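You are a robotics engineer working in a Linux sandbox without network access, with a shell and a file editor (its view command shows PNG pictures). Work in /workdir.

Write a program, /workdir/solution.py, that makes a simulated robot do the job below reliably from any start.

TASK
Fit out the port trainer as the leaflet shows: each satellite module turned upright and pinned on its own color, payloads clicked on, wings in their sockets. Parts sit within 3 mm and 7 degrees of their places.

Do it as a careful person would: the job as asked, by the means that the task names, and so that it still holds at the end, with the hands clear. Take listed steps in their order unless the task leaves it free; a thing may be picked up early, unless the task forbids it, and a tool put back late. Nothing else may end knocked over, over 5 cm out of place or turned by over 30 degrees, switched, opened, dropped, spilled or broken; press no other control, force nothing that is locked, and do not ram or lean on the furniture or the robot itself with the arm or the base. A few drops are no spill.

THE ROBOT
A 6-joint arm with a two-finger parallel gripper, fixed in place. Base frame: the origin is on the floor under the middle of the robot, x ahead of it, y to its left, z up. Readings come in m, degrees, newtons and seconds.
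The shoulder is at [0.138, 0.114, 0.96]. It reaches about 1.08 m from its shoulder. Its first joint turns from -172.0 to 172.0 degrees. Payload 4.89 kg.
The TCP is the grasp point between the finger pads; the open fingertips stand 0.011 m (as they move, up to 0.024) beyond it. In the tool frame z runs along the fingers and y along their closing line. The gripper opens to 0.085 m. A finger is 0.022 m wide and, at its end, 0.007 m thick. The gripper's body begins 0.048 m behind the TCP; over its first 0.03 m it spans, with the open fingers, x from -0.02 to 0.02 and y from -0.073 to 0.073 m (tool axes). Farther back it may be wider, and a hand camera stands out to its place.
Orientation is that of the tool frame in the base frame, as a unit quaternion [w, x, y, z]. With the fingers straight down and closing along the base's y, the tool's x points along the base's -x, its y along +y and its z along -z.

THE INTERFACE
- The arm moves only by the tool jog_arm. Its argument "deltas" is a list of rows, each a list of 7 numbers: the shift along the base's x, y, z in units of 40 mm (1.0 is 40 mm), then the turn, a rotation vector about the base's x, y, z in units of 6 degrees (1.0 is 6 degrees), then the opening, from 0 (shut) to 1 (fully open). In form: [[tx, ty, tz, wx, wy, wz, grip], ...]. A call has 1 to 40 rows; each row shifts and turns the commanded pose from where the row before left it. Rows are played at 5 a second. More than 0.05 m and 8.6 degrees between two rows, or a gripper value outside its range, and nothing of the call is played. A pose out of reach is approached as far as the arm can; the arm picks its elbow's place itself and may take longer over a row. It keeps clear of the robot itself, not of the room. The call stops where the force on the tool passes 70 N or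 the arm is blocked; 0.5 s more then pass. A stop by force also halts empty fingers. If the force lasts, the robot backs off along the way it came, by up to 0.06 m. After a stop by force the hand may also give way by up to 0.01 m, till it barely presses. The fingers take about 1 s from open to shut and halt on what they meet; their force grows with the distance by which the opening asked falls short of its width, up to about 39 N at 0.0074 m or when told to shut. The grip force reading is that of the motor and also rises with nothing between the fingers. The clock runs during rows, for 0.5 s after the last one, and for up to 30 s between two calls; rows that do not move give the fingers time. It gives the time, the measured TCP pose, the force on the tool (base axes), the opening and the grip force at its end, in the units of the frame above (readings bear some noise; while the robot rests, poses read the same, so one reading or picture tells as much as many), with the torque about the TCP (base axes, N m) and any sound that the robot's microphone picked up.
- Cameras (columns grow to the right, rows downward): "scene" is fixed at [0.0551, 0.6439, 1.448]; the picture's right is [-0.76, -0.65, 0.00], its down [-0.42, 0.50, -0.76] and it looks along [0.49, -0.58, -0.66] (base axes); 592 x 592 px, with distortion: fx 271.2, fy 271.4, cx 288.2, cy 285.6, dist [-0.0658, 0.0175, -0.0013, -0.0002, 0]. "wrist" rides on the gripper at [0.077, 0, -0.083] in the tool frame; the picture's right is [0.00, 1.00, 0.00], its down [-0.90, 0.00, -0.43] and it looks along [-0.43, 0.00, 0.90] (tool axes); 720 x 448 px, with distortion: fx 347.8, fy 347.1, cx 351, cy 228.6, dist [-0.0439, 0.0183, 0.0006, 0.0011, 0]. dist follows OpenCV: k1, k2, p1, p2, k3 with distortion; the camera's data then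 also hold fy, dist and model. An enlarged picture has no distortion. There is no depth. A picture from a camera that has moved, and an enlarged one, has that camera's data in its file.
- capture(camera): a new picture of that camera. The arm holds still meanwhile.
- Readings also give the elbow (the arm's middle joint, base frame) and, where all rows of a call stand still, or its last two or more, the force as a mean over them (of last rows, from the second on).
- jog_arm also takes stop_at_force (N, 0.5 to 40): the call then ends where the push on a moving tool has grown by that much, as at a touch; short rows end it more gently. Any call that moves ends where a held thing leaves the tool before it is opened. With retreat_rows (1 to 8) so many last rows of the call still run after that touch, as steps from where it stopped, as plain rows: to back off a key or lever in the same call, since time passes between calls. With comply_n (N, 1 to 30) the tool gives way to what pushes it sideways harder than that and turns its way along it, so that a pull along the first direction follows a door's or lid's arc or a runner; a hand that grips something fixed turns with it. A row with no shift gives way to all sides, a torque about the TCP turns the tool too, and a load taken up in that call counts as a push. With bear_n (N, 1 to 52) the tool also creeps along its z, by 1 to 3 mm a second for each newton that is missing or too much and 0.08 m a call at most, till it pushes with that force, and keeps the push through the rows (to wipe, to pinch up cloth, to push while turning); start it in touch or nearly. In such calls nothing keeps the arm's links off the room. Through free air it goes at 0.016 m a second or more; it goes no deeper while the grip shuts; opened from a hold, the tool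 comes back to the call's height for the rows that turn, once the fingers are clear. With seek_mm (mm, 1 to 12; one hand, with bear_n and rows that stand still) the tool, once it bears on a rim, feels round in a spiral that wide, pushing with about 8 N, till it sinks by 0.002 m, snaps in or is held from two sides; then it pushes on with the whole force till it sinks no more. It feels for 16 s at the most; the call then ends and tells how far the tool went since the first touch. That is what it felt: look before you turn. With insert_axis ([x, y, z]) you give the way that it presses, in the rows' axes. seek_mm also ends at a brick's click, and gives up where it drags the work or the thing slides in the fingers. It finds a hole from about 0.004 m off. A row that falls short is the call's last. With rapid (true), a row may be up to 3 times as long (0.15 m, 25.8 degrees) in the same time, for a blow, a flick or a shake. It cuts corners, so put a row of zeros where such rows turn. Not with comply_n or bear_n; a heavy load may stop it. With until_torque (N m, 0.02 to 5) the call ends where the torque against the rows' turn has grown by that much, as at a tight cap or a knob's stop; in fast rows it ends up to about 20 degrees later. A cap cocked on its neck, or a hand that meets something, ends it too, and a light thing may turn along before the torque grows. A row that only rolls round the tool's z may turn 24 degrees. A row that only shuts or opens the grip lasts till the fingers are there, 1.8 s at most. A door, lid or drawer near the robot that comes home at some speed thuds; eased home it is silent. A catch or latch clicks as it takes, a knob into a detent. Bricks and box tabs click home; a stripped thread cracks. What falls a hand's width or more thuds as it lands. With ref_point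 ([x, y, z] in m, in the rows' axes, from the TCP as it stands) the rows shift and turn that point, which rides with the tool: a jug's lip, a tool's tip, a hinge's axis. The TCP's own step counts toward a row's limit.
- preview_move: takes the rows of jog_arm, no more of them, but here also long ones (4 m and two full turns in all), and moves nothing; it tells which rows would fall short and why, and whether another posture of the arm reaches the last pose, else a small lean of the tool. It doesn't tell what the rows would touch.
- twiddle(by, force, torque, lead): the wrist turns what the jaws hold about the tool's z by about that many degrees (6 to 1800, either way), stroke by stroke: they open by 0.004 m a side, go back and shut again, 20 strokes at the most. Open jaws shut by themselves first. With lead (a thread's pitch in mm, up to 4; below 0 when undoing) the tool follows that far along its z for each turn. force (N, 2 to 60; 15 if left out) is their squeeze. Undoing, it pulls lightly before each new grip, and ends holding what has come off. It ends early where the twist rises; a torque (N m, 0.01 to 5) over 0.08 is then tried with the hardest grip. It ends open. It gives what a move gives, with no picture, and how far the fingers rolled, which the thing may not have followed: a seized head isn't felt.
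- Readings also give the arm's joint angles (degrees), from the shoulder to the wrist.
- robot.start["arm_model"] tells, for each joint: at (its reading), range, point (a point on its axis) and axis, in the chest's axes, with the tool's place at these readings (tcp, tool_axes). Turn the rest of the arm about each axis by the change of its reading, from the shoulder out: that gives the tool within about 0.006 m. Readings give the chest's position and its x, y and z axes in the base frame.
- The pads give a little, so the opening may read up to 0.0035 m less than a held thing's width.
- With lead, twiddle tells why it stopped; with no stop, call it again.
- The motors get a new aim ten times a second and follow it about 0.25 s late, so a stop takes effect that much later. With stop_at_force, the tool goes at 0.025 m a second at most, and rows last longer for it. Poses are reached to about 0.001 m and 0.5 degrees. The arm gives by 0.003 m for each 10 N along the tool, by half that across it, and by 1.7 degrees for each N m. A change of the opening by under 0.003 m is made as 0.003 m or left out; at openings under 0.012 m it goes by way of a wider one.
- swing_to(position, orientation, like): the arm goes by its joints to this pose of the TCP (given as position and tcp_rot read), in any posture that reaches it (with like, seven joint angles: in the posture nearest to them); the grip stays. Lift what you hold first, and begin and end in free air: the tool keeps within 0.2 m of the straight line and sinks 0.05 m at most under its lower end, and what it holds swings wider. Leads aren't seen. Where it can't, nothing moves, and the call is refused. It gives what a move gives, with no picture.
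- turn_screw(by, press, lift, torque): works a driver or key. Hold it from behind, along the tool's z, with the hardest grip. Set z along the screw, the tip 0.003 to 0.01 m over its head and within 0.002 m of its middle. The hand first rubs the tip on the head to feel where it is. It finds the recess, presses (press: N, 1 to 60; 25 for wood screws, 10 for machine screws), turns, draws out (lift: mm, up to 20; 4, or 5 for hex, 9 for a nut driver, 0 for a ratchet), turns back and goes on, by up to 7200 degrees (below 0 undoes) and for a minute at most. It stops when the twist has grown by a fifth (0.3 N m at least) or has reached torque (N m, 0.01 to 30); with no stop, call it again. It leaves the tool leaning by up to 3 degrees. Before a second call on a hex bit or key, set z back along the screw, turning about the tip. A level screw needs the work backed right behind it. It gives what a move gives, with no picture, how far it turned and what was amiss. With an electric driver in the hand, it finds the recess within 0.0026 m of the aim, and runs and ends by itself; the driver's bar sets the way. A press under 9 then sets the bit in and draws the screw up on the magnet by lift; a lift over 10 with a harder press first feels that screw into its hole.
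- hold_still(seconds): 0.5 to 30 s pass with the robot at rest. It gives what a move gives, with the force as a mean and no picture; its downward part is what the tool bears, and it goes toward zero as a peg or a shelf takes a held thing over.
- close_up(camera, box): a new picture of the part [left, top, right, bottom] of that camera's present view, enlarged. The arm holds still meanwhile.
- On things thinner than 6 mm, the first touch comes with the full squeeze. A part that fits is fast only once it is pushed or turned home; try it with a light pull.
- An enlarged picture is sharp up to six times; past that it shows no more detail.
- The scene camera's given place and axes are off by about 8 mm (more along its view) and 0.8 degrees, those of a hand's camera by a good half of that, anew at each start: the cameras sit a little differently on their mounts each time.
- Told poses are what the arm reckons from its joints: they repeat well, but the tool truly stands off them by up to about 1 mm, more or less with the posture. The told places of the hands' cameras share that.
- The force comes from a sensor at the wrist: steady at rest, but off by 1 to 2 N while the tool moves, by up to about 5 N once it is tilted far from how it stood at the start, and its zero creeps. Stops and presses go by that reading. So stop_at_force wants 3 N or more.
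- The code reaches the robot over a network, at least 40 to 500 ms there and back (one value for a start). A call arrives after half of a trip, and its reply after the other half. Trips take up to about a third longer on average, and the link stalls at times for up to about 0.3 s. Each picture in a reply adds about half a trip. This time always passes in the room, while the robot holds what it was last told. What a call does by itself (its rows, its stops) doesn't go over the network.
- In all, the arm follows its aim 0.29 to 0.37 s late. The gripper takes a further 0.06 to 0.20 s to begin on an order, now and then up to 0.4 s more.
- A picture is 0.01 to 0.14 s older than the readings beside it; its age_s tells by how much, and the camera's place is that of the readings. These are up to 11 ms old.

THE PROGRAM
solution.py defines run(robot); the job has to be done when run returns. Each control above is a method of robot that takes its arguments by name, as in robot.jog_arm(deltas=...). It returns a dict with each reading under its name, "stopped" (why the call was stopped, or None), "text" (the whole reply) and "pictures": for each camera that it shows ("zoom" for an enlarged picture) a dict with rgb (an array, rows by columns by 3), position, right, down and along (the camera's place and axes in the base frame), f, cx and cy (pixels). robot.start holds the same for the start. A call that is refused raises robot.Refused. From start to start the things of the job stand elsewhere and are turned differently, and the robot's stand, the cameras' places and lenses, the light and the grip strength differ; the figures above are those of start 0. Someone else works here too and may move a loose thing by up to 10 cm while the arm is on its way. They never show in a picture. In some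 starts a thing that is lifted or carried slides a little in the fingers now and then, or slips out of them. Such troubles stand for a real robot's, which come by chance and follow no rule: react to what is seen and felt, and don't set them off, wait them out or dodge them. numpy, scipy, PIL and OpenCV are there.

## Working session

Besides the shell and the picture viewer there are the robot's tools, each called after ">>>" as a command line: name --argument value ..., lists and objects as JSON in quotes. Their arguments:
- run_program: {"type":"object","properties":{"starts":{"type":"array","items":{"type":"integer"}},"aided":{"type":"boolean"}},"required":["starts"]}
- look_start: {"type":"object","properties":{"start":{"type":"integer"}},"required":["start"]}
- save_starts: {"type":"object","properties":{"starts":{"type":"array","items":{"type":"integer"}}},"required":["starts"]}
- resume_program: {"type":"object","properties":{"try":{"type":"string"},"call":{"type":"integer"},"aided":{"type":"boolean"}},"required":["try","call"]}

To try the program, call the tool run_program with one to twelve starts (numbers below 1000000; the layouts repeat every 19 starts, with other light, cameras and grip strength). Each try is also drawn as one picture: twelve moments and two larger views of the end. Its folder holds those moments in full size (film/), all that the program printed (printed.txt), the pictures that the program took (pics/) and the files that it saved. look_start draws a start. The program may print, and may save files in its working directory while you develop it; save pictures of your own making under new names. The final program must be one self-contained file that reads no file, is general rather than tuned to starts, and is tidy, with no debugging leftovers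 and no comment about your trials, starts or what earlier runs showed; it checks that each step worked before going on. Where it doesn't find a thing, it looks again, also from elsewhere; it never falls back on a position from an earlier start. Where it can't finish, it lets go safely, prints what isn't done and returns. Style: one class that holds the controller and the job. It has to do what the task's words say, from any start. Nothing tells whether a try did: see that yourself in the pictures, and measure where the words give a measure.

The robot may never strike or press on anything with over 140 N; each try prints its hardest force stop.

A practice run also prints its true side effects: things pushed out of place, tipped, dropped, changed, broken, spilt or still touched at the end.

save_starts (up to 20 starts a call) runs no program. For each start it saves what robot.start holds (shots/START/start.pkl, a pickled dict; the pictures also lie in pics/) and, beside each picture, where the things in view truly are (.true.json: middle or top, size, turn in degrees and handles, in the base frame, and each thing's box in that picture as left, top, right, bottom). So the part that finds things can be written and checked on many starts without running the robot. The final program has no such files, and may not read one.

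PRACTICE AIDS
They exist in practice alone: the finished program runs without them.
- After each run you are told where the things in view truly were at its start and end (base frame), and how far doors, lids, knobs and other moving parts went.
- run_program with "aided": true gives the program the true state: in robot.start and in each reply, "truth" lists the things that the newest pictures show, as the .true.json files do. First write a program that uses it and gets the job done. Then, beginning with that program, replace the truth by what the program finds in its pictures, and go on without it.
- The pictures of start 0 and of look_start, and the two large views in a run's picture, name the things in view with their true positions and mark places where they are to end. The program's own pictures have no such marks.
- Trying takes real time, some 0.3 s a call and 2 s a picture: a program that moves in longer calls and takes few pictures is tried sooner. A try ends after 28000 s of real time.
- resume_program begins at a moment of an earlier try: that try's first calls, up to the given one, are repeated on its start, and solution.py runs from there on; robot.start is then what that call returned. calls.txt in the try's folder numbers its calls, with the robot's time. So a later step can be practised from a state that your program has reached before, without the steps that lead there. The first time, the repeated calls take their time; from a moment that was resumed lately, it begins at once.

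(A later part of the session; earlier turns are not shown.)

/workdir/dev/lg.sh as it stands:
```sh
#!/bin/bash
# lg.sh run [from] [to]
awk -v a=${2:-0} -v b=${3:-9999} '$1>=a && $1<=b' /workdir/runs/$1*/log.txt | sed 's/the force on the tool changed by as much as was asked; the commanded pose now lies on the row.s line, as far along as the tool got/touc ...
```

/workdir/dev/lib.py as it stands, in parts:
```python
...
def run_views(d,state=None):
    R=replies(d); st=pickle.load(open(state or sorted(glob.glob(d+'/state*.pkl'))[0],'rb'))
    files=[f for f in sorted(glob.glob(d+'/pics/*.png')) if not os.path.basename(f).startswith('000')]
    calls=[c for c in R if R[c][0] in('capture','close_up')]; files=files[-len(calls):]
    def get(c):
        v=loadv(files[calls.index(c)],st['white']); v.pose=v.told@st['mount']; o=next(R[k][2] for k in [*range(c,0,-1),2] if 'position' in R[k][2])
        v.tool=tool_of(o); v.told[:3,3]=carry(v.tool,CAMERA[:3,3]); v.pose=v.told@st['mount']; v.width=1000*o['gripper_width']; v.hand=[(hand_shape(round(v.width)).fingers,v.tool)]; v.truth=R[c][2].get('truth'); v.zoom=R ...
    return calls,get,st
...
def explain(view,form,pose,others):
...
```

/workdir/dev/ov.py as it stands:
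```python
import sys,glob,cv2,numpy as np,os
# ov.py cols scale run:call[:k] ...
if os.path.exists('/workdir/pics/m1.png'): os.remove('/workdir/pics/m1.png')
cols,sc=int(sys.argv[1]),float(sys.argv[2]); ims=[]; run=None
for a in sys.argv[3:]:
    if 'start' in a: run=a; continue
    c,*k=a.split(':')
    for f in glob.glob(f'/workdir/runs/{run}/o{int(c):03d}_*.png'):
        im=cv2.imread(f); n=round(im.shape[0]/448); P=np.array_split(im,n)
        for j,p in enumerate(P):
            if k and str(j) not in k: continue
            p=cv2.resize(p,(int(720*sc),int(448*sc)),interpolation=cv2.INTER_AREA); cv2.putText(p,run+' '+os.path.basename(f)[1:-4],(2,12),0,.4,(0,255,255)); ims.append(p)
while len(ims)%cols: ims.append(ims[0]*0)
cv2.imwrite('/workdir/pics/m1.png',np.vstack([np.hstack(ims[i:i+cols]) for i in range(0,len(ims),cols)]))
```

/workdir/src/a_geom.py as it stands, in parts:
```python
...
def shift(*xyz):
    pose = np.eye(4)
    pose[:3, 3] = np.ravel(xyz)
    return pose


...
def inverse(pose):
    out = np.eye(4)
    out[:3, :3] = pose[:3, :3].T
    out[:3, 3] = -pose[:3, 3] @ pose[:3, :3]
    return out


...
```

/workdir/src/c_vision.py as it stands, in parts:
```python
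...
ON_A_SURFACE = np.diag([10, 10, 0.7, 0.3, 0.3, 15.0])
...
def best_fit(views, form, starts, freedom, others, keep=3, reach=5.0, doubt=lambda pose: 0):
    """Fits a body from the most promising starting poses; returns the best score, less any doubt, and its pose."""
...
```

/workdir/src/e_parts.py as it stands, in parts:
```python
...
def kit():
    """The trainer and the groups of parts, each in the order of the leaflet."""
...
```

>>> run_program --starts '[5,6,7,8,9,10,11,12,13,14,15,16]' --aided true

```text
start 5: the program ran to its end; ended at 757 s after 303 calls; force stops 0; side effects: none; picture: runs/013_start5/film.png
truly, at the start (base frame, m): blue satellite module middle [0.586, 0.471, 0.757], turned -89.0 degrees; lock pin middle [0.61, -0.166, 0.761], turned -90.0 degrees; purple satellite module middle [0.73, 0.384, 0.757], turned 121.0 degrees; lock pin middle [0.61, -0.202, 0.761], turned -90.0 degrees; gold satellite module middle [0.696, 0.292, 0.757], turned -105.0 degrees; lock pin middle [0.61, -0.238, 0.761], turned -90.0 degrees; green satellite module middle [0.87, 0.447, 0.757], turned 73.0 degrees; lock pin middle [0.61, -0.274, 0.761], turned -90.0 degrees; solar wing middle [0.8, -0.168, 0.81], turned -90.0 degrees; solar wing middle [0.8, -0.252, 0.81], turned -90.0 degrees; dish antenna middle [0.876, -0.015, 0.762], turned -8.0 degrees; model thruster middle [0.542, -0.164, 0.761], turned -68.0 degrees; model telescope middle [0.65, -0.408, 0.768], turned -75.0 degrees; second window handle middle [0.456, -0.629, 1.027], turned to 0.0 degrees (shut 0.0, open 90.0)
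truly, at the end (base frame, m): blue satellite module middle [0.745, 0.188, 0.834], turned -180.0 degrees; lock pin middle [0.745, 0.003, 0.805], turned 0.0 degrees; purple satellite module middle [0.669, 0.144, 0.834], turned 60.0 degrees; lock pin middle [0.745, 0.197, 0.805], turned -180.0 degrees; gold satellite module middle [0.669, 0.056, 0.834], turned 120.0 degrees; lock pin middle [0.661, 0.052, 0.805], turned -60.0 degrees; green satellite module middle [0.745, 0.012, 0.834], turned 0.0 degrees; lock pin middle [0.661, 0.149, 0.805], turned -118.0 degrees; solar wing middle [0.819, 0.143, 0.861], turned -60.0 degrees; solar wing middle [0.819, 0.057, 0.861], turned -120.0 degrees; dish antenna middle [0.745, 0.188, 0.885], turned 16.0 degrees; model thruster middle [0.669, 0.056, 0.884], turned -46.0 degrees; model telescope middle [0.745, 0.012, 0.891], turned -36.0 degrees
truly, parts that move: second window handle turns from 0 (shut) to 90 (open) degrees: 0 at the start, 0 to 0 on the way, 0 at the end
All parts are fitted.

start 6: the program ran to its end; ended at 685 s after 268 calls; force stops 0; side effects: none; picture: runs/013_start6/film.png
truly, at the start (base frame, m): blue satellite module middle [0.496, 0.039, 0.757], turned -104.0 degrees; lock pin middle [0.51, -0.616, 0.761], turned -90.0 degrees; purple satellite module middle [0.681, -0.149, 0.757], turned 103.0 degrees; lock pin middle [0.51, -0.652, 0.761], turned -90.0 degrees; gold satellite module middle [0.533, -0.11, 0.757], turned -148.0 degrees; lock pin middle [0.51, -0.688, 0.761], turned -90.0 degrees; green satellite module middle [0.633, 0.065, 0.757], turned 116.0 degrees; lock pin middle [0.51, -0.724, 0.761], turned -90.0 degrees; solar wing middle [0.7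, -0.618, 0.81], turned -90.0 degrees; solar wing middle [0.7, -0.702, 0.81], turned -90.0 degrees; dish antenna middle [0.856, -0.646, 0.762], turned -40.0 degrees; model thruster middle [0.754, -0.497, 0.761], turned -115.0 degrees; model telescope middle [0.529, -0.423, 0.768], turned 139.0 degrees
truly, at the end (base frame, m): blue satellite module middle [0.645, -0.262, 0.834], turned 0.0 degrees; lock pin middle [0.645, -0.447, 0.805], turned 0.0 degrees; purple satellite module middle [0.569, -0.306, 0.834], turned 60.0 degrees; lock pin middle [0.645, -0.253, 0.805], turned 180.0 degrees; gold satellite module middle [0.569, -0.394, 0.834], turned 120.0 degrees; lock pin middle [0.561, -0.398, 0.805], turned -60.0 degrees; green satellite module middle [0.645, -0.438, 0.834], turned 0.0 degrees; lock pin middle [0.561, -0.302, 0.805], turned -120.0 degrees; solar wing middle [0.719, -0.308, 0.861], turned -60.0 degrees; solar wing middle [0.718, -0.392, 0.861], turned -120.0 degrees; dish antenna middle [0.645, -0.262, 0.885], turned -48.0 degrees; model thruster middle [0.569, -0.394, 0.884], turned -113.0 degrees; model telescope middle [0.645, -0.438, 0.891], turned 64.0 degrees; leaflet middle [0.915, -0.308, 0.873], turned -91.0 degrees
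All parts are fitted.

start 7: the program ran to its end; ended at 774 s after 304 calls; force stops 0; side effects: none; picture: runs/013_start7/film.png
truly, at the start (base frame, m): blue satellite module middle [0.649, 0.553, 0.757], turned -84.0 degrees; lock pin middle [0.66, -0.116, 0.761], turned -90.0 degrees; purple satellite module middle [0.908, 0.414, 0.757], turned 86.0 degrees; lock pin middle [0.66, -0.152, 0.761], turned -90.0 degrees; gold satellite module middle [0.721, 0.46, 0.757], turned -95.0 degrees; lock pin middle [0.66, -0.188, 0.761], turned -90.0 degrees; green satellite module middle [0.876, 0.577, 0.757], turned 112.0 degrees; lock pin middle [0.66, -0.224, 0.761], turned -90.0 degrees; solar wing middle [0.85, -0.118, 0.81], turned -90.0 degrees; solar wing middle [0.85, -0.202, 0.81], turned -90.0 degrees; dish antenna middle [0.839, -0.286, 0.762], turned 103.0 degrees; model thruster middle [0.996, -0.127, 0.761], turned -89.0 degrees; model telescope middle [0.584, -0.215, 0.768], turned 59.0 degrees
truly, at the end (base frame, m): blue satellite module middle [0.795, 0.238, 0.834], turned 0.0 degrees; lock pin middle [0.795, 0.053, 0.805], turned 0.0 degrees; purple satellite module middle [0.719, 0.194, 0.834], turned 60.0 degrees; lock pin middle [0.796, 0.247, 0.805], turned 180.0 degrees; gold satellite module middle [0.719, 0.107, 0.834], turned 120.0 degrees; lock pin middle [0.711, 0.102, 0.805], turned -60.0 degrees; green satellite module middle [0.795, 0.062, 0.834], turned 0.0 degrees; lock pin middle [0.711, 0.199, 0.805], turned -120.0 degrees; solar wing middle [0.868, 0.193, 0.861], turned -60.0 degrees; solar wing middle [0.868, 0.107, 0.861], turned -120.0 degrees; dish antenna middle [0.795, 0.238, 0.885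], turned 162.0 degrees; model thruster middle [0.719, 0.107, 0.884], turned -62.0 degrees; model telescope middle [0.795, 0.062, 0.891], turned 84.0 degrees
All parts are fitted.

start 8: the program ran to its end; ended at 721 s after 280 calls; force stops 0; side effects: none; picture: runs/013_start8/film.png
truly, at the start (base frame, m): blue satellite module middle [0.667, 0.633, 0.757], turned -55.0 degrees; lock pin middle [0.66, -0.066, 0.761], turned -90.0 degrees; purple satellite module middle [0.838, 0.458, 0.757], turned 63.0 degrees; lock pin middle [0.66, -0.102, 0.761], turned -90.0 degrees; gold satellite module middle [0.666, 0.455, 0.757], turned -100.0 degrees; lock pin middle [0.66, -0.138, 0.761], turned -90.0 degrees; green satellite module middle [0.787, 0.58, 0.757], turned 117.0 degrees; lock pin middle [0.66, -0.174, 0.761], turned -90.0 degrees; solar wing middle [0.85, -0.068, 0.81], turned -90.0 degrees; solar wing middle [0.85, -0.152, 0.81], turned -90.0 degrees; dish antenna middle [0.642, 0.044, 0.762], turned 13.0 degrees; model thruster middle [0.784, 0.014, 0.761], turned 145.0 degrees; model telescope middle [0.718, -0.272, 0.768], turned -164.0 degrees
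truly, at the end (base frame, m): blue satellite module middle [0.795, 0.288, 0.834], turned -180.0 degrees; lock pin middle [0.795, 0.103, 0.805], turned 0.0 degrees; purple satellite module middle [0.719, 0.244, 0.834], turned 60.0 degrees; lock pin middle [0.795, 0.297, 0.805], turned 180.0 degrees; gold satellite module middle [0.719, 0.156, 0.834], turned 120.0 degrees; lock pin middle [0.711, 0.152, 0.805], turned -60.0 degrees; green satellite module middle [0.795, 0.112, 0.834], turned 0.0 degrees; lock pin middle [0.711, 0.248, 0.805], turned -120.0 degrees; solar wing middle [0.868, 0.243, 0.861], turned -60.0 degrees; solar wing middle [0.868, 0.157, 0.861], turned -120.0 degrees; dish antenna middle [0.795, 0.288, 0.885], turned 34.0 degrees; model thruster middle [0.719, 0.156, 0.884], turned -170.0 degrees; model telescope middle [0.795, 0.112, 0.891], turned -130.0 degrees
truly, parts that move: second window handle turns from 0 (shut) to 90 (open) degrees: 0 at the start, 0 to 0 on the way, 0 at the end
All parts are fitted.

start 9: the program ran to its end; ended at 768 s after 298 calls; force stops 0; side effects: none; picture: runs/013_start9/film.png
truly, at the start (base frame, m): blue satellite module middle [0.506, 0.442, 0.757], turned -54.0 degrees; lock pin middle [0.51, -0.216, 0.761], turned -90.0 degrees; purple satellite module middle [0.703, 0.3, 0.757], turned 53.0 degrees; lock pin middle [0.51, -0.252, 0.761], turned -90.0 degrees; gold satellite module middle [0.581, 0.289, 0.757], turned -89.0 degrees; lock pin middle [0.51, -0.288, 0.761], turned -90.0 degrees; green satellite module middle [0.696, 0.417, 0.757], turned 109.0 degrees; lock pin middle [0.51, -0.324, 0.761], turned -90.0 degrees; solar wing middle [0.7, -0.218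, 0.81], turned -90.0 degrees; solar wing middle [0.7, -0.302, 0.81], turned -90.0 degrees; dish antenna middle [0.616, -0.392, 0.762], turned 163.0 degrees; model thruster middle [0.72, -0.13, 0.761], turned 3.0 degrees; model telescope middle [0.641, -0.145, 0.768], turned -32.0 degrees
truly, at the end (base frame, m): blue satellite module middle [0.645, 0.138, 0.834], turned -180.0 degrees; lock pin middle [0.645, -0.047, 0.805], turned 0.0 degrees; purple satellite module middle [0.569, 0.094, 0.834], turned 60.0 degrees; lock pin middle [0.645, 0.147, 0.805], turned -180.0 degrees; gold satellite module middle [0.569, 0.007, 0.834], turned 120.0 degrees; lock pin middle [0.561, 0.001, 0.805], turned -60.0 degrees; green satellite module middle [0.645, -0.038, 0.834], turned 0.0 degrees; lock pin middle [0.561, 0.098, 0.805], turned -119.0 degrees; solar wing middle [0.719, 0.093, 0.861], turned -60.0 degrees; solar wing middle [0.719, 0.008, 0.861], turned -120.0 degrees; dish antenna middle [0.645, 0.138, 0.885], turned -150.0 degrees; model thruster middle [0.569, 0.007, 0.884], turned -22.0 degrees; model telescope middle [0.645, -0.038, 0.891], turned -35.0 degrees
truly, parts that move: second window handle turns from 0 (shut) to 90 (open) degrees: 0 at the start, 0 to 0 on the way, 0 at the end
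All parts are fitted.

start 10: the program ran to its end; ended at 756 s after 299 calls; force stops 0; side effects: none; picture: runs/013_start10/film.png
truly, at the start (base frame, m): blue satellite module middle [0.624, 0.471, 0.757], turned -59.0 degrees; lock pin middle [0.61, -0.216, 0.761], turned -90.0 degrees; purple satellite module middle [0.685, 0.224, 0.757], turned 96.0 degrees; lock pin middle [0.61, -0.252, 0.761], turned -90.0 degrees; gold satellite module middle [0.621, 0.36, 0.757], turned -100.0 degrees; lock pin middle [0.61, -0.288, 0.761], turned -90.0 degrees; green satellite module middle [0.859, 0.312, 0.757], turned 108.0 degrees; lock pin middle [0.61, -0.324, 0.761], turned -90.0 degrees; solar wing middle [0.8, -0.218, 0.81], turned -90.0 degrees; solar wing middle [0.8, -0.302, 0.81], turned -90.0 degrees; dish antenna middle [0.596, -0.063, 0.762], turned 131.0 degrees; model thruster middle [0.689, -0.289, 0.761], turned -29.0 degrees; model telescope middle [0.698, -0.144, 0.768], turned 153.0 degrees
truly, at the end (base frame, m): blue satellite module middle [0.745, 0.138, 0.834], turned -180.0 degrees; lock pin middle [0.745, -0.047, 0.805], turned 0.0 degrees; purple satellite module middle [0.669, 0.094, 0.834], turned 60.0 degrees; lock pin middle [0.745, 0.147, 0.805], turned 180.0 degrees; gold satellite module middle [0.669, 0.006, 0.834], turned 120.0 degrees; lock pin middle [0.661, 0.002, 0.805], turned -60.0 degrees; green satellite module middle [0.745, -0.038, 0.834], turned 0.0 degrees; lock pin middle [0.661, 0.098, 0.805], turned -120.0 degrees; solar wing middle [0.819, 0.093, 0.861], turned -60.0 degrees; solar wing middle [0.818, 0.008, 0.861], turned -120.0 degrees; dish antenna middle [0.745, 0.138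, 0.885], turned 130.0 degrees; model thruster middle [0.669, 0.006, 0.884], turned -8.0 degrees; model telescope middle [0.745, -0.038, 0.891], turned 166.0 degrees
truly, parts that move: second window handle turns from 0 (shut) to 90 (open) degrees: 0 at the start, 0 to 0 on the way, 0 at the end
All parts are fitted.

start 11: the program ran to its end; ended at 707 s after 281 calls; force stops 0; side effects: none; picture: runs/013_start11/film.png
truly, at the start (base frame, m): blue satellite module middle [0.714, 0.519, 0.757], turned -48.0 degrees; lock pin middle [0.71, -0.116, 0.761], turned -90.0 degrees; purple satellite module middle [0.887, 0.37, 0.757], turned 113.0 degrees; lock pin middle [0.71, -0.152, 0.761], turned -90.0 degrees; gold satellite module middle [0.73, 0.343, 0.757], turned -94.0 degrees; lock pin middle [0.71, -0.188, 0.761], turned -90.0 degrees; green satellite module middle [0.915, 0.58, 0.757], turned 65.0 degrees; lock pin middle [0.71, -0.224, 0.761], turned -90.0 degrees; solar wing middle [0.9, -0.118, 0.81], turned -90.0 degrees; solar wing middle [0.9, -0.202, 0.81], turned -90.0 degrees; dish antenna middle [0.887, -0.03, 0.762], turned -20.0 degrees; model thruster middle [0.82, -0.318, 0.761], turned -168.0 degrees; model telescope middle [0.665, 0.084, 0.768], turned -70.0 degrees
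truly, at the end (base frame, m): blue satellite module middle [0.845, 0.238, 0.834], turned -180.0 degrees; lock pin middle [0.845, 0.053, 0.805], turned 0.0 degrees; purple satellite module middle [0.769, 0.194, 0.834], turned 60.0 degrees; lock pin middle [0.845, 0.247, 0.805], turned -180.0 degrees; gold satellite module middle [0.769, 0.106, 0.834], turned 120.0 degrees; lock pin middle [0.761, 0.102, 0.805], turned -60.0 degrees; green satellite module middle [0.845, 0.062, 0.834], turned 0.0 degrees; lock pin middle [0.761, 0.199, 0.805], turned -120.0 degrees; solar wing middle [0.919, 0.193, 0.861], turned -60.0 degrees; solar wing middle [0.919, 0.108, 0.861], turned -120.0 degrees; dish antenna middle [0.845, 0.238, 0.885], turned -79.0 degrees; model thruster middle [0.769, 0.106, 0.884], turned -132.0 degrees; model telescope middle [0.845, 0.062, 0.891], turned -80.0 degrees
truly, parts that move: second window handle turns from 0 (shut) to 90 (open) degrees: 0 at the start, 0 to 0 on the way, 0 at the end
All parts are fitted.

start 12: the program ran to its end; ended at 793 s after 328 calls; force stops 0; side effects: none; picture: runs/013_start12/film.png
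truly, at the start (base frame, m): blue satellite module middle [0.645, 0.479, 0.757], turned -73.0 degrees; lock pin middle [0.66, -0.166, 0.761], turned -90.0 degrees; purple satellite module middle [0.892, 0.319, 0.757], turned 82.0 degrees; lock pin middle [0.66, -0.202, 0.761], turned -90.0 degrees; gold satellite module middle [0.698, 0.368, 0.757], turned -101.0 degrees; lock pin middle [0.66, -0.238, 0.761], turned -90.0 degrees; green satellite module middle [0.84, 0.476, 0.757], turned 83.0 degrees; lock pin middle [0.66, -0.274, 0.761], turned -90.0 degrees; solar wing middle [0.85, -0.168, 0.81], turned -90.0 degrees; solar wing middle [0.85, -0.252, 0.81], turned -90.0 degrees; dish antenna middle [0.67, -0.08, 0.762], turned -44.0 degrees; model thruster middle [1.047, -0.106, 0.761], turned -12.0 degrees; model telescope middle [0.847, -0.322, 0.768], turned 119.0 degrees
truly, at the end (base frame, m): blue satellite module middle [0.795, 0.188, 0.834], turned 0.0 degrees; lock pin middle [0.795, 0.003, 0.805], turned 0.0 degrees; purple satellite module middle [0.719, 0.144, 0.834], turned 60.0 degrees; lock pin middle [0.795, 0.197, 0.805], turned 180.0 degrees; gold satellite module middle [0.718, 0.056, 0.834], turned 120.0 degrees; lock pin middle [0.711, 0.051, 0.805], turned -60.0 degrees; green satellite module middle [0.795, 0.012, 0.834], turned 0.0 degrees; lock pin middle [0.711, 0.148, 0.805], turned -120.0 degrees; solar wing middle [0.869, 0.143, 0.861], turned -60.0 degrees; solar wing middle [0.868, 0.058, 0.861], turned -120.0 degrees; dish antenna middle [0.795, 0.188, 0.885], turned -35.0 degrees; model thruster middle [0.718, 0.056, 0.884], turned -33.0 degrees; model telescope middle [0.795, 0.012, 0.891], turned 168.0 degrees
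truly, parts that move: second window handle turns from 0 (shut) to 90 (open) degrees: 0 at the start, 0 to 0 on the way, 0 at the end
All parts are fitted.

start 13: the program ran to its end; ended at 836 s after 319 calls; force stops 0; side effects: none; picture: runs/013_start13/film.png
truly, at the start (base frame, m): blue satellite module middle [0.631, 0.588, 0.757], turned -75.0 degrees; lock pin middle [0.61, -0.066, 0.761], turned -90.0 degrees; purple satellite module middle [0.828, 0.489, 0.757], turned 75.0 degrees; lock pin middle [0.61, -0.102, 0.761], turned -90.0 degrees; gold satellite module middle [0.692, 0.413, 0.757], turned -140.0 degrees; lock pin middle [0.61, -0.138, 0.761], turned -90.0 degrees; green satellite module middle [0.849, 0.615, 0.757], turned 123.0 degrees; lock pin middle [0.61, -0.174, 0.761], turned -90.0 degrees; solar wing middle [0.8, -0.068, 0.81], turned -90.0 degrees; solar wing middle [0.8, -0.152, 0.81], turned -90.0 degrees; dish antenna middle [0.727, -0.208, 0.762], turned -127.0 degrees; model thruster middle [0.644, 0.095, 0.761], turned 146.0 degrees; model telescope middle [0.873, -0.063, 0.768], turned -169.0 degrees
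truly, at the end (base frame, m): blue satellite module middle [0.745, 0.288, 0.834], turned 0.0 degrees; lock pin middle [0.745, 0.103, 0.805], turned 0.0 degrees; purple satellite module middle [0.669, 0.244, 0.834], turned 60.0 degrees; lock pin middle [0.745, 0.297, 0.805], turned -180.0 degrees; gold satellite module middle [0.669, 0.156, 0.834], turned 119.0 degrees; lock pin middle [0.661, 0.152, 0.805], turned -60.0 degrees; green satellite module middle [0.745, 0.112, 0.834], turned 0.0 degrees; lock pin middle [0.661, 0.248, 0.805], turned -120.0 degrees; solar wing middle [0.818, 0.243, 0.861], turned -60.0 degrees; solar wing middle [0.819, 0.157, 0.861], turned -120.0 degrees; dish antenna middle [0.745, 0.288, 0.885], turned -87.0 degrees; model thruster middle [0.669, 0.156, 0.884], turned 108.0 degrees; model telescope middle [0.745, 0.112, 0.891], turned -126.0 degrees
All parts are fitted.

start 14: the program ran to its end; ended at 1021 s after 366 calls; force stops 0; side effects: none; picture: runs/013_start14/film.png
truly, at the start (base frame, m): blue satellite module middle [0.695, 0.419, 0.757], turned -61.0 degrees; lock pin middle [0.71, -0.216, 0.761], turned -90.0 degrees; purple satellite module middle [0.91, 0.307, 0.757], turned 89.0 degrees; lock pin middle [0.71, -0.252, 0.761], turned -90.0 degrees; gold satellite module middle [0.736, 0.266, 0.757], turned -146.0 degrees; lock pin middle [0.71, -0.288, 0.761], turned -90.0 degrees; green satellite module middle [0.899, 0.465, 0.757], turned 136.0 degrees; lock pin middle [0.71, -0.324, 0.761], turned -90.0 degrees; solar wing middle [0.9, -0.218, 0.81], turned -90.0 degrees; solar wing middle [0.9, -0.302, 0.81], turned -90.0 degrees; dish antenna middle [1.078, -0.292,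 0.762], turned 111.0 degrees; model thruster middle [1.018, -0.153, 0.761], turned -39.0 degrees; model telescope middle [0.64, -0.281, 0.768], turned 127.0 degrees; second window handle middle [0.556, -0.679, 1.027], turned to 0.0 degrees (shut 0.0, open 90.0)
truly, at the end (base frame, m): blue satellite module middle [0.845, 0.138, 0.834], turned 0.0 degrees; lock pin middle [0.845, -0.047, 0.805], turned -1.0 degrees; purple satellite module middle [0.769, 0.094, 0.834], turned 60.0 degrees; lock pin middle [0.845, 0.147, 0.805], turned 180.0 degrees; gold satellite module middle [0.769, 0.006, 0.834], turned 120.0 degrees; lock pin middle [0.761, 0.001, 0.805], turned -60.0 degrees; green satellite module middle [0.845, -0.038, 0.834], turned 0.0 degrees; lock pin middle [0.761, 0.099, 0.805], turned -120.0 degrees; solar wing middle [0.918, 0.092, 0.861], turned -60.0 degrees; solar wing middle [0.918, 0.008, 0.861], turned -120.0 degrees; dish antenna middle [0.845, 0.138, 0.885], turned 109.0 degrees; model thruster middle [0.769, 0.006, 0.884], turned -40.0 degrees; model telescope middle [0.845, -0.038, 0.891], turned 151.0 degrees; leaflet middle [1.109, 0.13, 0.873], turned -78.0 degrees
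truly, parts that move: second window handle turns from 0 (shut) to 90 (open) degrees: 0 at the start, 0 to 0 on the way, 0 at the end
All parts are fitted.

start 15: the program ran to its end; ended at 929 s after 353 calls; force stops 0; side effects: none; picture: runs/013_start15/film.png
truly, at the start (base frame, m): blue satellite module middle [0.594, 0.631, 0.757], turned -66.0 degrees; lock pin middle [0.61, -0.016, 0.761], turned -90.0 degrees; purple satellite module middle [0.792, 0.458, 0.757], turned 60.0 degrees; lock pin middle [0.61, -0.052, 0.761], turned -90.0 degrees; gold satellite module middle [0.648, 0.405, 0.757], turned -87.0 degrees; lock pin middle [0.61, -0.088, 0.761], turned -90.0 degrees; green satellite module middle [0.703, 0.564, 0.757], turned 129.0 degrees; lock pin middle [0.61, -0.124, 0.761], turned -90.0 degrees; solar wing middle [0.8, -0.018, 0.81], turned -90.0 degrees; solar wing middle [0.8, -0.102, 0.81], turned -90.0 degrees; dish antenna middle [0.756, 0.068, 0.762], turned -5.0 degrees; model thruster middle [0.638, -0.261, 0.761], turned -57.0 degrees; model telescope middle [0.718, -0.065, 0.768], turned 84.0 degrees
truly, at the end (base frame, m): blue satellite module middle [0.745, 0.338, 0.834], turned -180.0 degrees; lock pin middle [0.745, 0.153, 0.805], turned -1.0 degrees; purple satellite module middle [0.669, 0.293, 0.834], turned 60.0 degrees; lock pin middle [0.745, 0.347, 0.805], turned 179.0 degrees; gold satellite module middle [0.669, 0.206, 0.834], turned 120.0 degrees; lock pin middle [0.661, 0.202, 0.805], turned -61.0 degrees; green satellite module middle [0.745, 0.162, 0.834], turned 180.0 degrees; lock pin middle [0.661, 0.298, 0.805], turned -120.0 degrees; solar wing middle [0.818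, 0.293, 0.861], turned -60.0 degrees; solar wing middle [0.819, 0.208, 0.861], turned -120.0 degrees; dish antenna middle [0.745, 0.338, 0.885], turned 73.0 degrees; model thruster middle [0.669, 0.206, 0.884], turned -30.0 degrees; model telescope middle [0.745, 0.162, 0.891], turned 102.0 degrees; leaflet middle [1.002, 0.198, 0.873], turned -104.0 degrees
truly, parts that move: second window handle turns from 0 (shut) to 90 (open) degrees: 0 at the start, 0 to 0 on the way, 0 at the end
All parts are fitted.

start 16: the program ran to its end; ended at 729 s after 293 calls; force stops 0; side effects: none; picture: runs/013_start16/film.png
truly, at the start (base frame, m): blue satellite module middle [0.574, 0.651, 0.757], turned -80.0 degrees; lock pin middle [0.61, -0.016, 0.761], turned -90.0 degrees; purple satellite module middle [0.782, 0.421, 0.757], turned 93.0 degrees; lock pin middle [0.61, -0.052, 0.761], turned -90.0 degrees; gold satellite module middle [0.609, 0.446, 0.757], turned -99.0 degrees; lock pin middle [0.61, -0.088, 0.761], turned -90.0 degrees; green satellite module middle [0.839, 0.613, 0.757], turned 86.0 degrees; lock pin middle [0.61, -0.124, 0.761], turned -90.0 degrees; solar wing middle [0.8, -0.018, 0.81], turned -90.0 degrees; solar wing middle [0.8, -0.102, 0.81], turned -90.0 degrees; dish antenna middle [0.697, -0.22, 0.762], turned -26.0 degrees; model thruster middle [0.9, 0.176, 0.761], turned 131.0 degrees; model telescope middle [0.828, -0.163, 0.768], turned -156.0 degrees
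truly, at the end (base frame, m): blue satellite module middle [0.745, 0.338, 0.834], turned -180.0 degrees; lock pin middle [0.745, 0.153, 0.805], turned 0.0 degrees; purple satellite module middle [0.669, 0.294, 0.834], turned 60.0 degrees; lock pin middle [0.745, 0.347, 0.805], turned -180.0 degrees; gold satellite module middle [0.669, 0.206, 0.834], turned 120.0 degrees; lock pin middle [0.661, 0.202, 0.805], turned -60.0 degrees; green satellite module middle [0.745, 0.162, 0.834], turned 180.0 degrees; lock pin middle [0.661, 0.299, 0.805], turned -120.0 degrees; solar wing middle [0.818, 0.292, 0.861], turned -60.0 degrees; solar wing middle [0.819, 0.207, 0.861], turned -120.0 degrees; dish antenna middle [0.745, 0.338, 0.885], turned 20.0 degrees; model thruster middle [0.669, 0.206, 0.884], turned 141.0 degrees; model telescope middle [0.745, 0.162, 0.891], turned -134.0 degrees
truly, parts that move: second window handle turns from 0 (shut) to 90 (open) degrees: 0 at the start, 0 to 0 on the way, 0 at the end
All parts are fitted.
```

```bash
cd /workdir && cp -r src bak/src_ok2 && python dev/odd.py 013 | cut -c1-130
```

```text
== 013_start10 ['298', '748s']
   60 check blue module 0.57 1.8 0.3 0.1
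   68 TROUBLE the gold module slipped out of the fingers
   77 study gold module .9 <631 358 757 z(90,166)> .0 <668 6 838 z(0,0)> .9 <631 358 757 z(90,166)>
   108 pick purple module 0.50 1.4 0.8 -0.4 0 0 -0.5 <606.3 295.1 757.5 z(90,90) x-27>
   114 load again 0.62 0 0.4 4.3 0.3 -0.1 0.3
   269 load again 0.77 -0.1 -0.2 9.1 0.3 -0.1 0
== 013_start11 ['280', '699s']
   19 plan green module 10.40 lean -45 74 0 19.6 84.3 24.4 143.8 59.8 144.1 13.2 46.7 118.4 209.4 99.3 9.4
   183 load again 0.40 -0.7 0.4 0.2 -0.1 -0.4 0.8
   185 load again 0.40 0 -0.1 0.3 0 0.2 -0.1
== 013_start12 ['327', '785s']
   34 pick green module 0.41 0.5 0.4 -0.5 -0.1 0 -0.1 <625.2 254.9 757.5 z(90,90) x-71>
   36 reached -0.5 3.7 3.6 0.2 -0.3 0.1
   37 TROUBLE the fingers missed the green module
   45 study green module .8 <705 271 757 z(90,90)> .0 <794 12 838 z(0,0)> .8 <705 271 758 z(90,90)>
   54 load again 0.64 -2.4 0.4 5.0 -0.2 0.1 -0.3
   62 review purple module 0.33 4.20
   68 load again 0.36 -2.8 0.5 8.8 -0.3 2.3 0.2
   75 load again 0.40 0.1 -0.2 0.9 0.4 0.9 -0.1
   82 load again 0.47 -0.4 -0.1 0.2 0 -0.2 -0.1
   89 load again 0.33 0.7 0.1 -0.1 0.1 0.7 0.3
   96 load again 0.45 -0.8 -0.2 0.2 0.1 -0.9 -0.2
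   103 load again 0.46 0.3 0 0.1 -0.1 0.6 0.2
   109 check blue module 0.41 0.8 -0.1 0.2
   137 pick purple module 0.53 0 0.7 -0.4 -0.1 0 0.1 <624.7 315.2 757.6 z(90,90) x-99>
   232 load again 0.44 -0.3 0 0.2 0 0.1 -0.2
   248 pick telescope 0.52 0.4 0.1 0.7 0.1 0.2 6.0 <847.5 -322.0 741.2 z(0,-68) x6>
   327 check telescope 0.48 0.6 0.1 0
== 013_start13 ['318', '827s']
   19 spot telescope 0.50 <873.8 -63.7 739.4 z(0,-130) x-4>
   25 study telescope .6 <874 -63 739 z(0,-41)> .0 <874 630 756 z(90,33)> .6 <873 -63 739 z(0,-37)> .6 <874 -63 739 z(1,-134)>
   33 TROUBLE the green module slipped out of the fingers
   41 study green module .7 <853 616 756 z(90,33)> .0 <745 111 837 z(0,0)> .7 <853 616 756 z(90,33)>
   44 pick green module 0.54 0.2 0.1 0.4 0 -0.1 -0.1 <853.7 616.6 756.6 z(90,33) x19>
   50 load again 0.40 0.2 0.3 -0.2 -0.2 0.2 0
   61 TROUBLE the green module slipped out of the fingers
   69 study green module .8 <570 357 756 z(90,90)> .0 <745 111 837 z(0,0)> .8 <571 357 756 z(90,90)>
   108 load again 0.44 -4.1 0.3 3.8 0 2.1 0
   289 load again 0.77 0.5 -0.2 8.6 0 0.1 0
== 013_start14 ['365', '1012s']
   39 TROUBLE the green module slipped out of the fingers
   47 study green module .8 <679 126 756 z(90,34)> .1 <844 -38 837 z(0,88)> .8 <679 126 756 z(90,34)>
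   76 review purple module 0.36 0.88
   82 load again 0.40 0.5 -0.2 2.1 -0.3 3.2 0.2
   89 load again 0.27 2.2 -0.2 -3.5 0 -5.1 -0.2
   97 check blue module 0.48 0.7 0.3 0
   125 pick purple module 0.44 1.2 -0.6 0.3 0 0 0.1 <676.3 263.6 757.5 z(90,90) x-51>
   160 load again 0.73 -0.4 -0.1 0.2 0 -8.3 -0.3
   245 load again 0.39 0.1 0.3 0.2 0 0.3 0.1
   267 load again 0.43 0 0.3 0.6 0 0.3 0.1
   329 plan right wing 9.93 lean -45 50 12 -23.5 58.9 58.5 69.7 85.2 4.4 -29.9 54.0 85.5 180.1 68.8 -22.7
   356 check right wing 0.43 0.1 -0.8 0.4
   365 check telescope 0.48 0.2 0.1 0.1
== 013_start15 ['352', '921s']
   82 TROUBLE the purple module slipped out of the fingers
   90 study purple module .8 <814 480 758 z(90,-30)> .1 <669 293 837 z(0,49)> .8 <814 480 758 z(90,-30)>
   99 load again 0.78 -0.1 1.0 6.9 -0.2 -1.5 -0.1
   110 TROUBLE the fingers missed the purple module
   118 study purple module .7 <558 369 757 z(90,118)> .1 <668 293 838 z(0,-107)> .7 <558 369 757 z(90,118)>
   196 pick gold pin 0.79 -3.0 5.6 -0.2 0 0 0.2 <550.8 105.4 750.3 z(81,-180) x0>
   204 load again 0.74 -1.1 0.1 1.3 0 -10.6 0.2
   279 TROUBLE the dish slipped out of the fingers
   287 study dish .8 <763 -104 781 z(155,-116)> .0 <745 337 864 z(0,97)> .8 <763 -103 781 z(154,-115)>
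   287 plan dish 9.66 lean -120 50 0 -32.5 44.5 93.0 134.4 56.6 83.1 -56.3 44.4 119.6 186.0 42.0 -61.4
   296 load again 0.37 -0.3 -0.6 0.3 -0.8 -3.1 -1.5
   352 check telescope 0.43 0.4 0.2 0.1
== 013_start16 ['292', '721s']
   28 load again 0.49 1.9 -0.3 4.3 -0.1 12.3 -0.1
   34 pick green module 0.90 -1.9 -5.0 -0.1 -0.1 0.1 0.4 <574.8 338.1 757.4 z(90,60) x-143>
   74 plan purple module 9.84 lean 90 74 0 21.0 60.1 54.9 115.1 89.9 108.3 30.6 42.7 89.9 132.5 90 0.6
   90 pick purple module 0.48 -0.7 1.1 0.7 0 -0.2 -0.2 <572.0 464.2 758.3 z(90,120) x-168>
   125 load again 0.73 -0.6 -0.1 0.5 0 -10 0.3
   189 pick purple pin 0.54 -0.1 0.9 0.2 0 0 -0.8 <591.6 -124.1 750.6 z(120,179) x-1>
   197 load again 0.39 -0.1 0.1 0.2 0.1 0.2 -0.2
   292 check telescope 0.47 0.6 0 0
== 013_start5 ['302', '749s']
   19 spot telescope 0.45 <648.7 -406.9 739.7 z(0,-127) x-2>
   25 study telescope .6 <648 -407 738 z(0,-2)> .0 <895 437 756 z(90,-17)> .6 <648 -407 738 z(0,-3)> .6 <648 -407 738 z(0,-3)>
   74 TROUBLE the fingers missed the gold module
   82 study gold module .9 <741 286 756 z(90,164)> .1 <667 55 849 z(0,38)> .9 <741 286 756 z(90,164)>
   223 pick telescope 0.44 -0.2 0.8 0.4 0 0 -0.3 <648.7 -406.8 739.3 z(0,-7) x1>
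== 013_start6 ['267', '676s']
   172 load again 0.27 -0.4 -0.1 0.2 0 0.1 0.1
   267 check telescope 0.48 0.2 -0.4 0.1
== 013_start7 ['303', '767s']
   19 spot telescope 0.49 <584.4 -214.2 739.7 z(0,-47) x-4>
   41 study telescope .6 <584 -214 740 z(0,150)> .0 <902 588 757 z(90,22)> .6 <584 -214 740 z(0,145)> .6 <584 -214 740 z(0,144)>
== 013_start8 ['279', '712s']
   279 check telescope 0.47 0.7 0.4 0.1
== 013_start9 ['297', '760s']
   68 TROUBLE the gold module slipped out of the fingers
   77 study gold module .9 <577 287 757 z(90,-179)> .2 <568 5 838 z(0,-102)> .9 <577 287 756 z(90,-179)>
   115 load again 0.44 -1.1 0.2 2.7 0 -0.1 0
```

```bash
cd /workdir && W=130 dev/lg.sh 013_start12 58 110; python dev/ov.py 2 0.9 013_start12 68 75 96 103 013_start14 82 89
```

```text
60 182s check green module 0.66 [0.4 0.2 0.1]
60 182s plan blue module 4.26 lean 45 50.50 16 [33.1 51.9 102.6 198.2 101.4 11.7] [17.2 56.1 56.4 96.0 132.5 -66.3]
62 188s pick blue module 0.79 [1.4 -0.1 -1.0 -0.1 -0.2 -0.4] <[642.4 478.3 757.1] z(90,-164) x-39>
62 188s review purple module 0.33 4.20
64 195s reached [-0.3 -0.2 0.1 -0.1 -0.1 -0.1]
65 198s width 50.20
68 205s load blue module 0.23 [-0.1 0.7 -1.8 -0.1 -5.3 0.2] 50.20
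68 205s load again 0.36 [-2.8 0.5 8.8 -0.3 2.3 0.2]
68 205s host 0.88 [-0.7 0.5 0.4 0 0 0]
69 208s   gap 20 6 20.55
70 212s    reply stopped in row 11: touch [] [0.9 -0.9 1.5]
70 212s   gap 10 8 13.45
71 213s    reply stopped in row 6: touch [] [0.8 -1.2 1.9]
71 213s   gap -10.00 12 13.45
72 216s    reply stopped in row 9: touch [] [1.1 -1.1 1.7]
72 216s   gap -14.00 20 13.45
73 218s    reply stopped in row 11: touch [] [1.8 -1.1 3.5]
73 218s   gap -18.00 28 13.45
75 220s load blue module 0.39 [0.3 -0.1 0.7 0.3 1.0 -0.2] 50.20
75 220s load again 0.40 [0.1 -0.2 0.9 0.4 0.9 -0.1]
75 220s host 0.82 [-1.0 0.6 0.7 0 0 0]
76 223s   gap 20 6 20.43
77 226s   gap 10 8 12.63
78 228s    reply stopped in row 6: touch [] [1.1 -1.3 1.6]
78 228s   gap -10.00 12 12.63
79 230s    reply stopped in row 9: touch [] [1.4 -1.0 1.7]
79 230s   gap -14.00 20 12.43
80 233s    reply stopped in row 12: touch [] [1.3 -1.9 3.0]
80 233s   gap -18.00 28 12.53
82 234s load blue module 0.47 [-0.4 -0.2 0.2 0 -0.1 -0.1] 50.20
82 234s load again 0.47 [-0.4 -0.1 0.2 0 -0.2 -0.1]
82 234s host 0.85 [-0.5 0.6 0.5 0 0 0]
83 237s   gap 20 6 20.06
84 240s   gap 10 8 12.36
85 242s    reply stopped in row 6: touch [] [0.9 -1.0 1.8]
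85 242s   gap -10.00 12 12.36
86 244s    reply stopped in row 9: touch [] [1.1 -1.0 1.8]
86 244s   gap -14.00 20 12.36
87 247s    reply stopped in row 12: touch [] [1.1 -2.7 4.1]
87 247s   gap -18.00 28 12.36
89 249s load blue module 0.32 [1.0 0.2 -0.3 0 0.9 0.3] 50.20
89 249s load again 0.33 [0.7 0.1 -0.1 0.1 0.7 0.3]
89 249s host 0.76 [-0.8 0.4 0.6 0 0 0]
90 252s   gap 20 6 20.05
91 255s   gap 10 8 12.45
92 257s    reply stopped in row 5: touch [] [1.6 -1.8 2.0]
92 257s   gap -10.00 12 12.45
93 259s    reply stopped in row 8: touch [] [1.2 -1.3 1.8]
93 259s   gap -14.00 20 12.45
94 262s    reply stopped in row 11: touch [] [1.2 -2.2 4.4]
94 262s   gap -18.00 28 12.45
96 263s load blue module 0.45 [-0.6 -0.2 0.1 0 -0.7 -0.2] 50.20
96 263s load again 0.45 [-0.8 -0.2 0.2 0.1 -0.9 -0.2]
96 263s host 0.86 [-0.3 0.5 0.4 0 0 0]
97 266s   gap 20 6 20.16
98 269s   gap 10 8 12.46
99 271s    reply stopped in row 6: touch [] [1.1 -0.9 1.6]
99 271s   gap -10.00 12 12.36
100 273s    reply stopped in row 8: touch [] [0.9 -1.2 2.2]
100 273s   gap -14.00 20 12.36
101 276s    reply stopped in row 12: touch [] [1.4 -2.1 3.4]
101 276s   gap -18.00 28 12.46
103 278s load blue module 0.44 [0.5 0.1 -0.2 -0.2 0.5 0.1] 50.20
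103 278s load again 0.46 [0.3 0 0.1 -0.1 0.6 0.2]
103 278s host 0.68 [-0.7 0.5 0.8 0 0 0]
104 281s   gap 20 6 19.43
105 284s   gap 10 8 11.03
106 288s    reply stopped in row 15: touch [] [1.4 -1.9 2.1]
106 288s   gap -10.00 12 -3.07
109 291s check blue module 0.41 [0.8 -0.1 0.2]
109 291s plan gold module 2.88 lean -30 50.50 16 [31.2 60.1 99.0 211.3 125.3 -155.9] [-14.9 28.5 114.4 165.1 69.3 -40.8]
```

View /workdir/pics/m1.png

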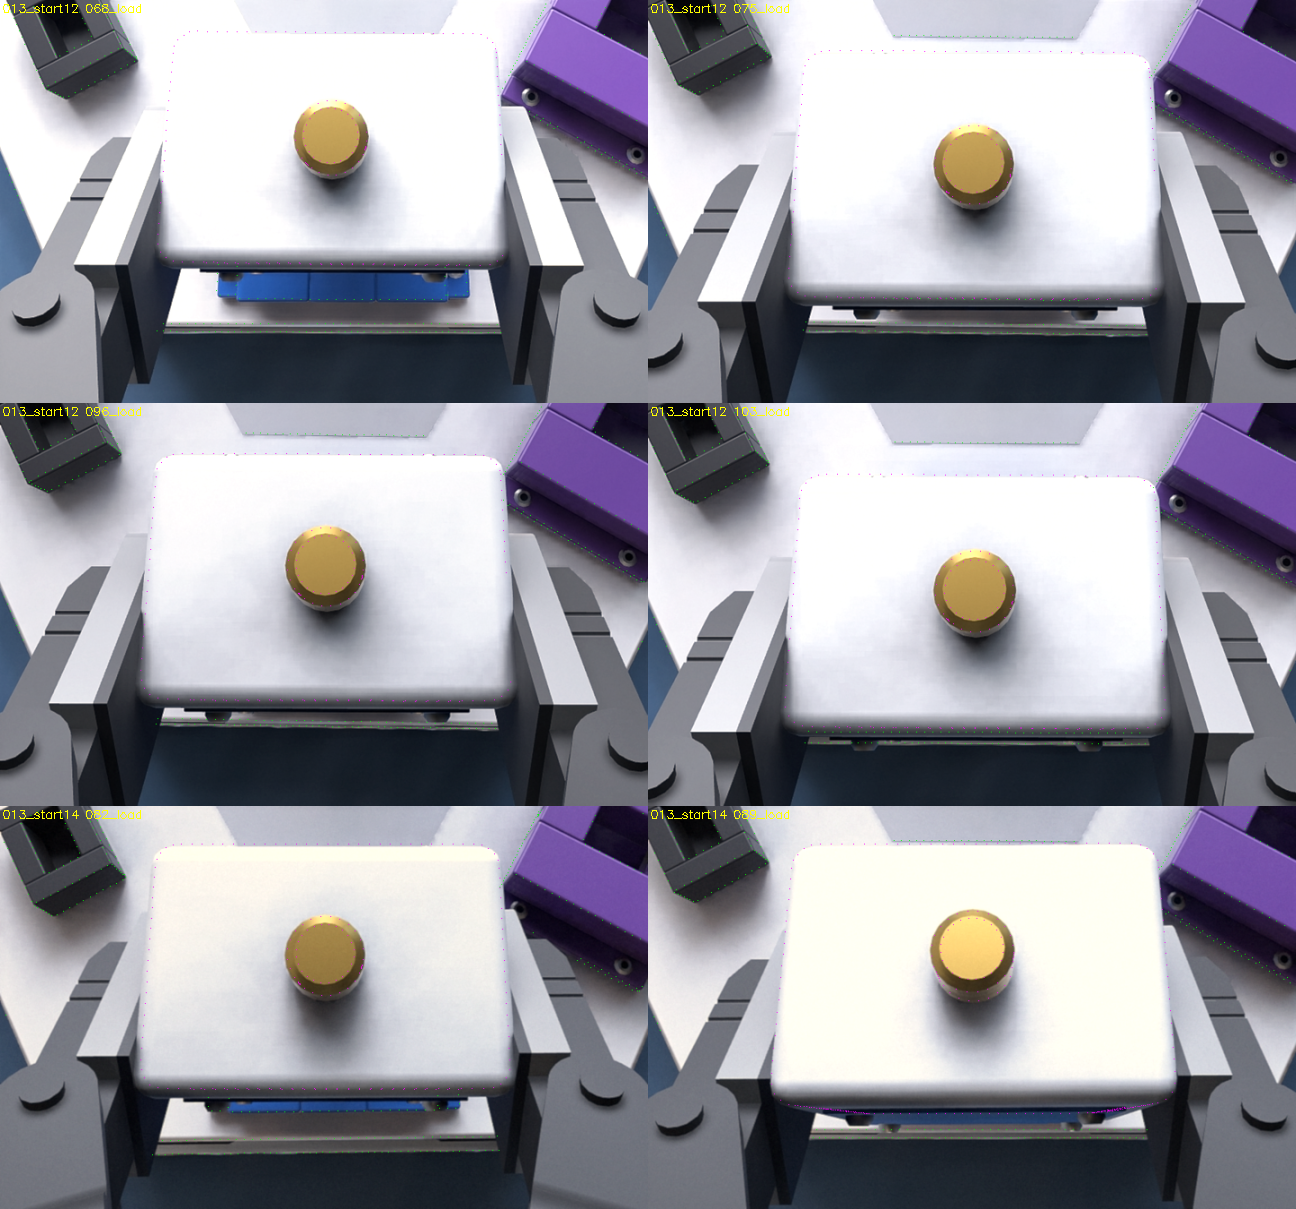

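```bash
cd /workdir && grep -h " plan " runs/01[23]_start*/log.txt | awk '{n=$5; if($5 ~ /^[0-9]/){n=$4;l=$7;w=$8;d=$9}else{l=$8;w=$9;d=$10}; if(d>0) print n,l,w}' | sort | uniq -c | sort -k2,2 -k3,3n | awk '{printf "%s %s/%s:%s; ",$2,$3,$4,$1}'; python dev/ov.py 3 0.6 013_start6 172 013_start11 183 013_start14 245 267 013_start16 197 90 013_start13 50 108 013_start5 223
```

```text
dish -45/50:1; dish -30/50:2; dish 0/50:14; module -75/50.50:3; module -60/50.50:4; module -45/50.50:31; module -30/34.50:1; module -30/50.50:34; module 45/50.50:8; module 60/50.50:1; pin 90/16:5; pin 100/16:59; telescope 0/23:16; thruster -30/34:1; thruster -15/34:3; thruster 0/34:12; wing -45/50:1; wing -30/50:1; wing -15/50:1; wing 0/50:30; 
```

View /workdir/pics/m1.png

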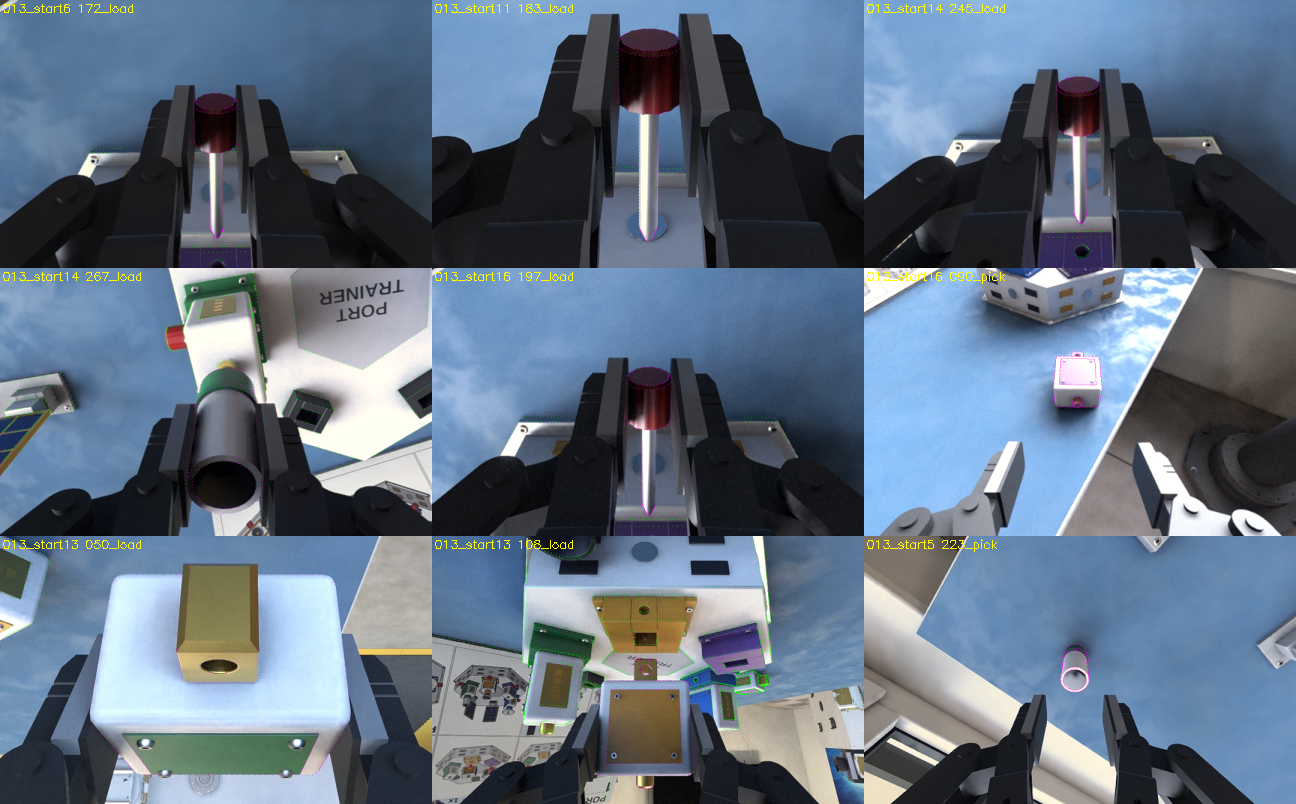

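```bash
cd /workdir && export OMP_NUM_THREADS=1 OPENBLAS_NUM_THREADS=1 && cat > dev/t_low.py <<'E'
exec(open('/workdir/dev/lib.py').read())
K=kit(); pin_=K.pins[0]; tel=K.payloads[0]
for s,c in ((6,172),(11,183),(14,245),(16,197)):
    calls,get,st=run_views(f'/workdir/runs/013_start{s}'); v=get(c)
    best=max((best_fit([v],pin_.form,[v.tool@inverse(h.tool)],np.diag([1,1,1,1,1,1.]),[],reach=3) for h in pin_.holds if h.lean in(90,100)),key=first)
    print(s,c,'%.2f'%best[0],explain(v,pin_.form,best[1],[]))
for s,c,p in ((5,223,(648.7,-406.8,739.3)),(12,248,(847.5,-322,741.2))):
    calls,get,st=run_views(f'/workdir/runs/013_start{s}')
    for c in [c]+calls[7:9]:
        v=get(c); best=best_fit([v],tel.form,[shift(p)],ON_A_SURFACE,[])
        print(s,c,'%.2f'%best[0],explain(v,tel.form,best[1],[]))
E
python dev/t_low.py
```

```text
6 172 0.27 red n122 f0.31 s0.00 hsv336/0.55/30 | steel n58 f1.00 s0.81 hsv228/0.07/122 => 0.33
11 183 0.40 red n119 f0.37 s0.00 hsv339/0.63/43 | steel n61 f0.98 s0.30 hsv219/0.08/201 => 0.46
14 245 0.39 red n121 f0.43 s0.00 hsv343/0.41/45 | steel n61 f0.99 s0.62 hsv231/0.05/163 => 0.45
16 197 0.39 red n122 f0.42 s0.00 hsv343/0.41/46 | steel n56 f0.99 s0.72 hsv227/0.06/178 => 0.44
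5 223 0.45 black n61 f0.07 s0.00 hsv222/0.10/183 | green n41 f0.71 s0.13 hsv172/0.51/63 | white n98 f0.99 s0.00 hsv222/0.08/150 => 0.53
5 17 0.51 black n53 f0.00 s0.00 hsv216/0.07/215 | green n69 f0.73 s0.17 hsv169/0.61/57 | white n149 f0.98 s0.03 hsv223/0.08/154 => 0.61
5 19 0.38 black n65 f0.06 s0.00 hsv222/0.10/185 | green n38 f0.46 s0.03 hsv184/0.48/71 | white n88 f0.99 s0.01 hsv220/0.08/154 => 0.46
12 248 0.51 black n61 f0.22 s0.00 hsv230/0.05/194 | green n41 f0.65 s0.11 hsv177/0.55/46 | white n101 f0.88 s0.02 hsv224/0.11/130 => 0.61
12 17 0.49 black n52 f0.06 s0.00 hsv229/0.03/217 | green n70 f0.67 s0.18 hsv175/0.60/49 | white n153 f0.90 s0.06 hsv220/0.13/149 => 0.59
12 19 0.68 black n58 f0.71 s0.00 hsv224/0.40/52 | green n58 f0.65 s0.17 hsv173/0.51/68 | white n127 f0.90 s0.02 hsv217/0.14/170 => 0.76
```

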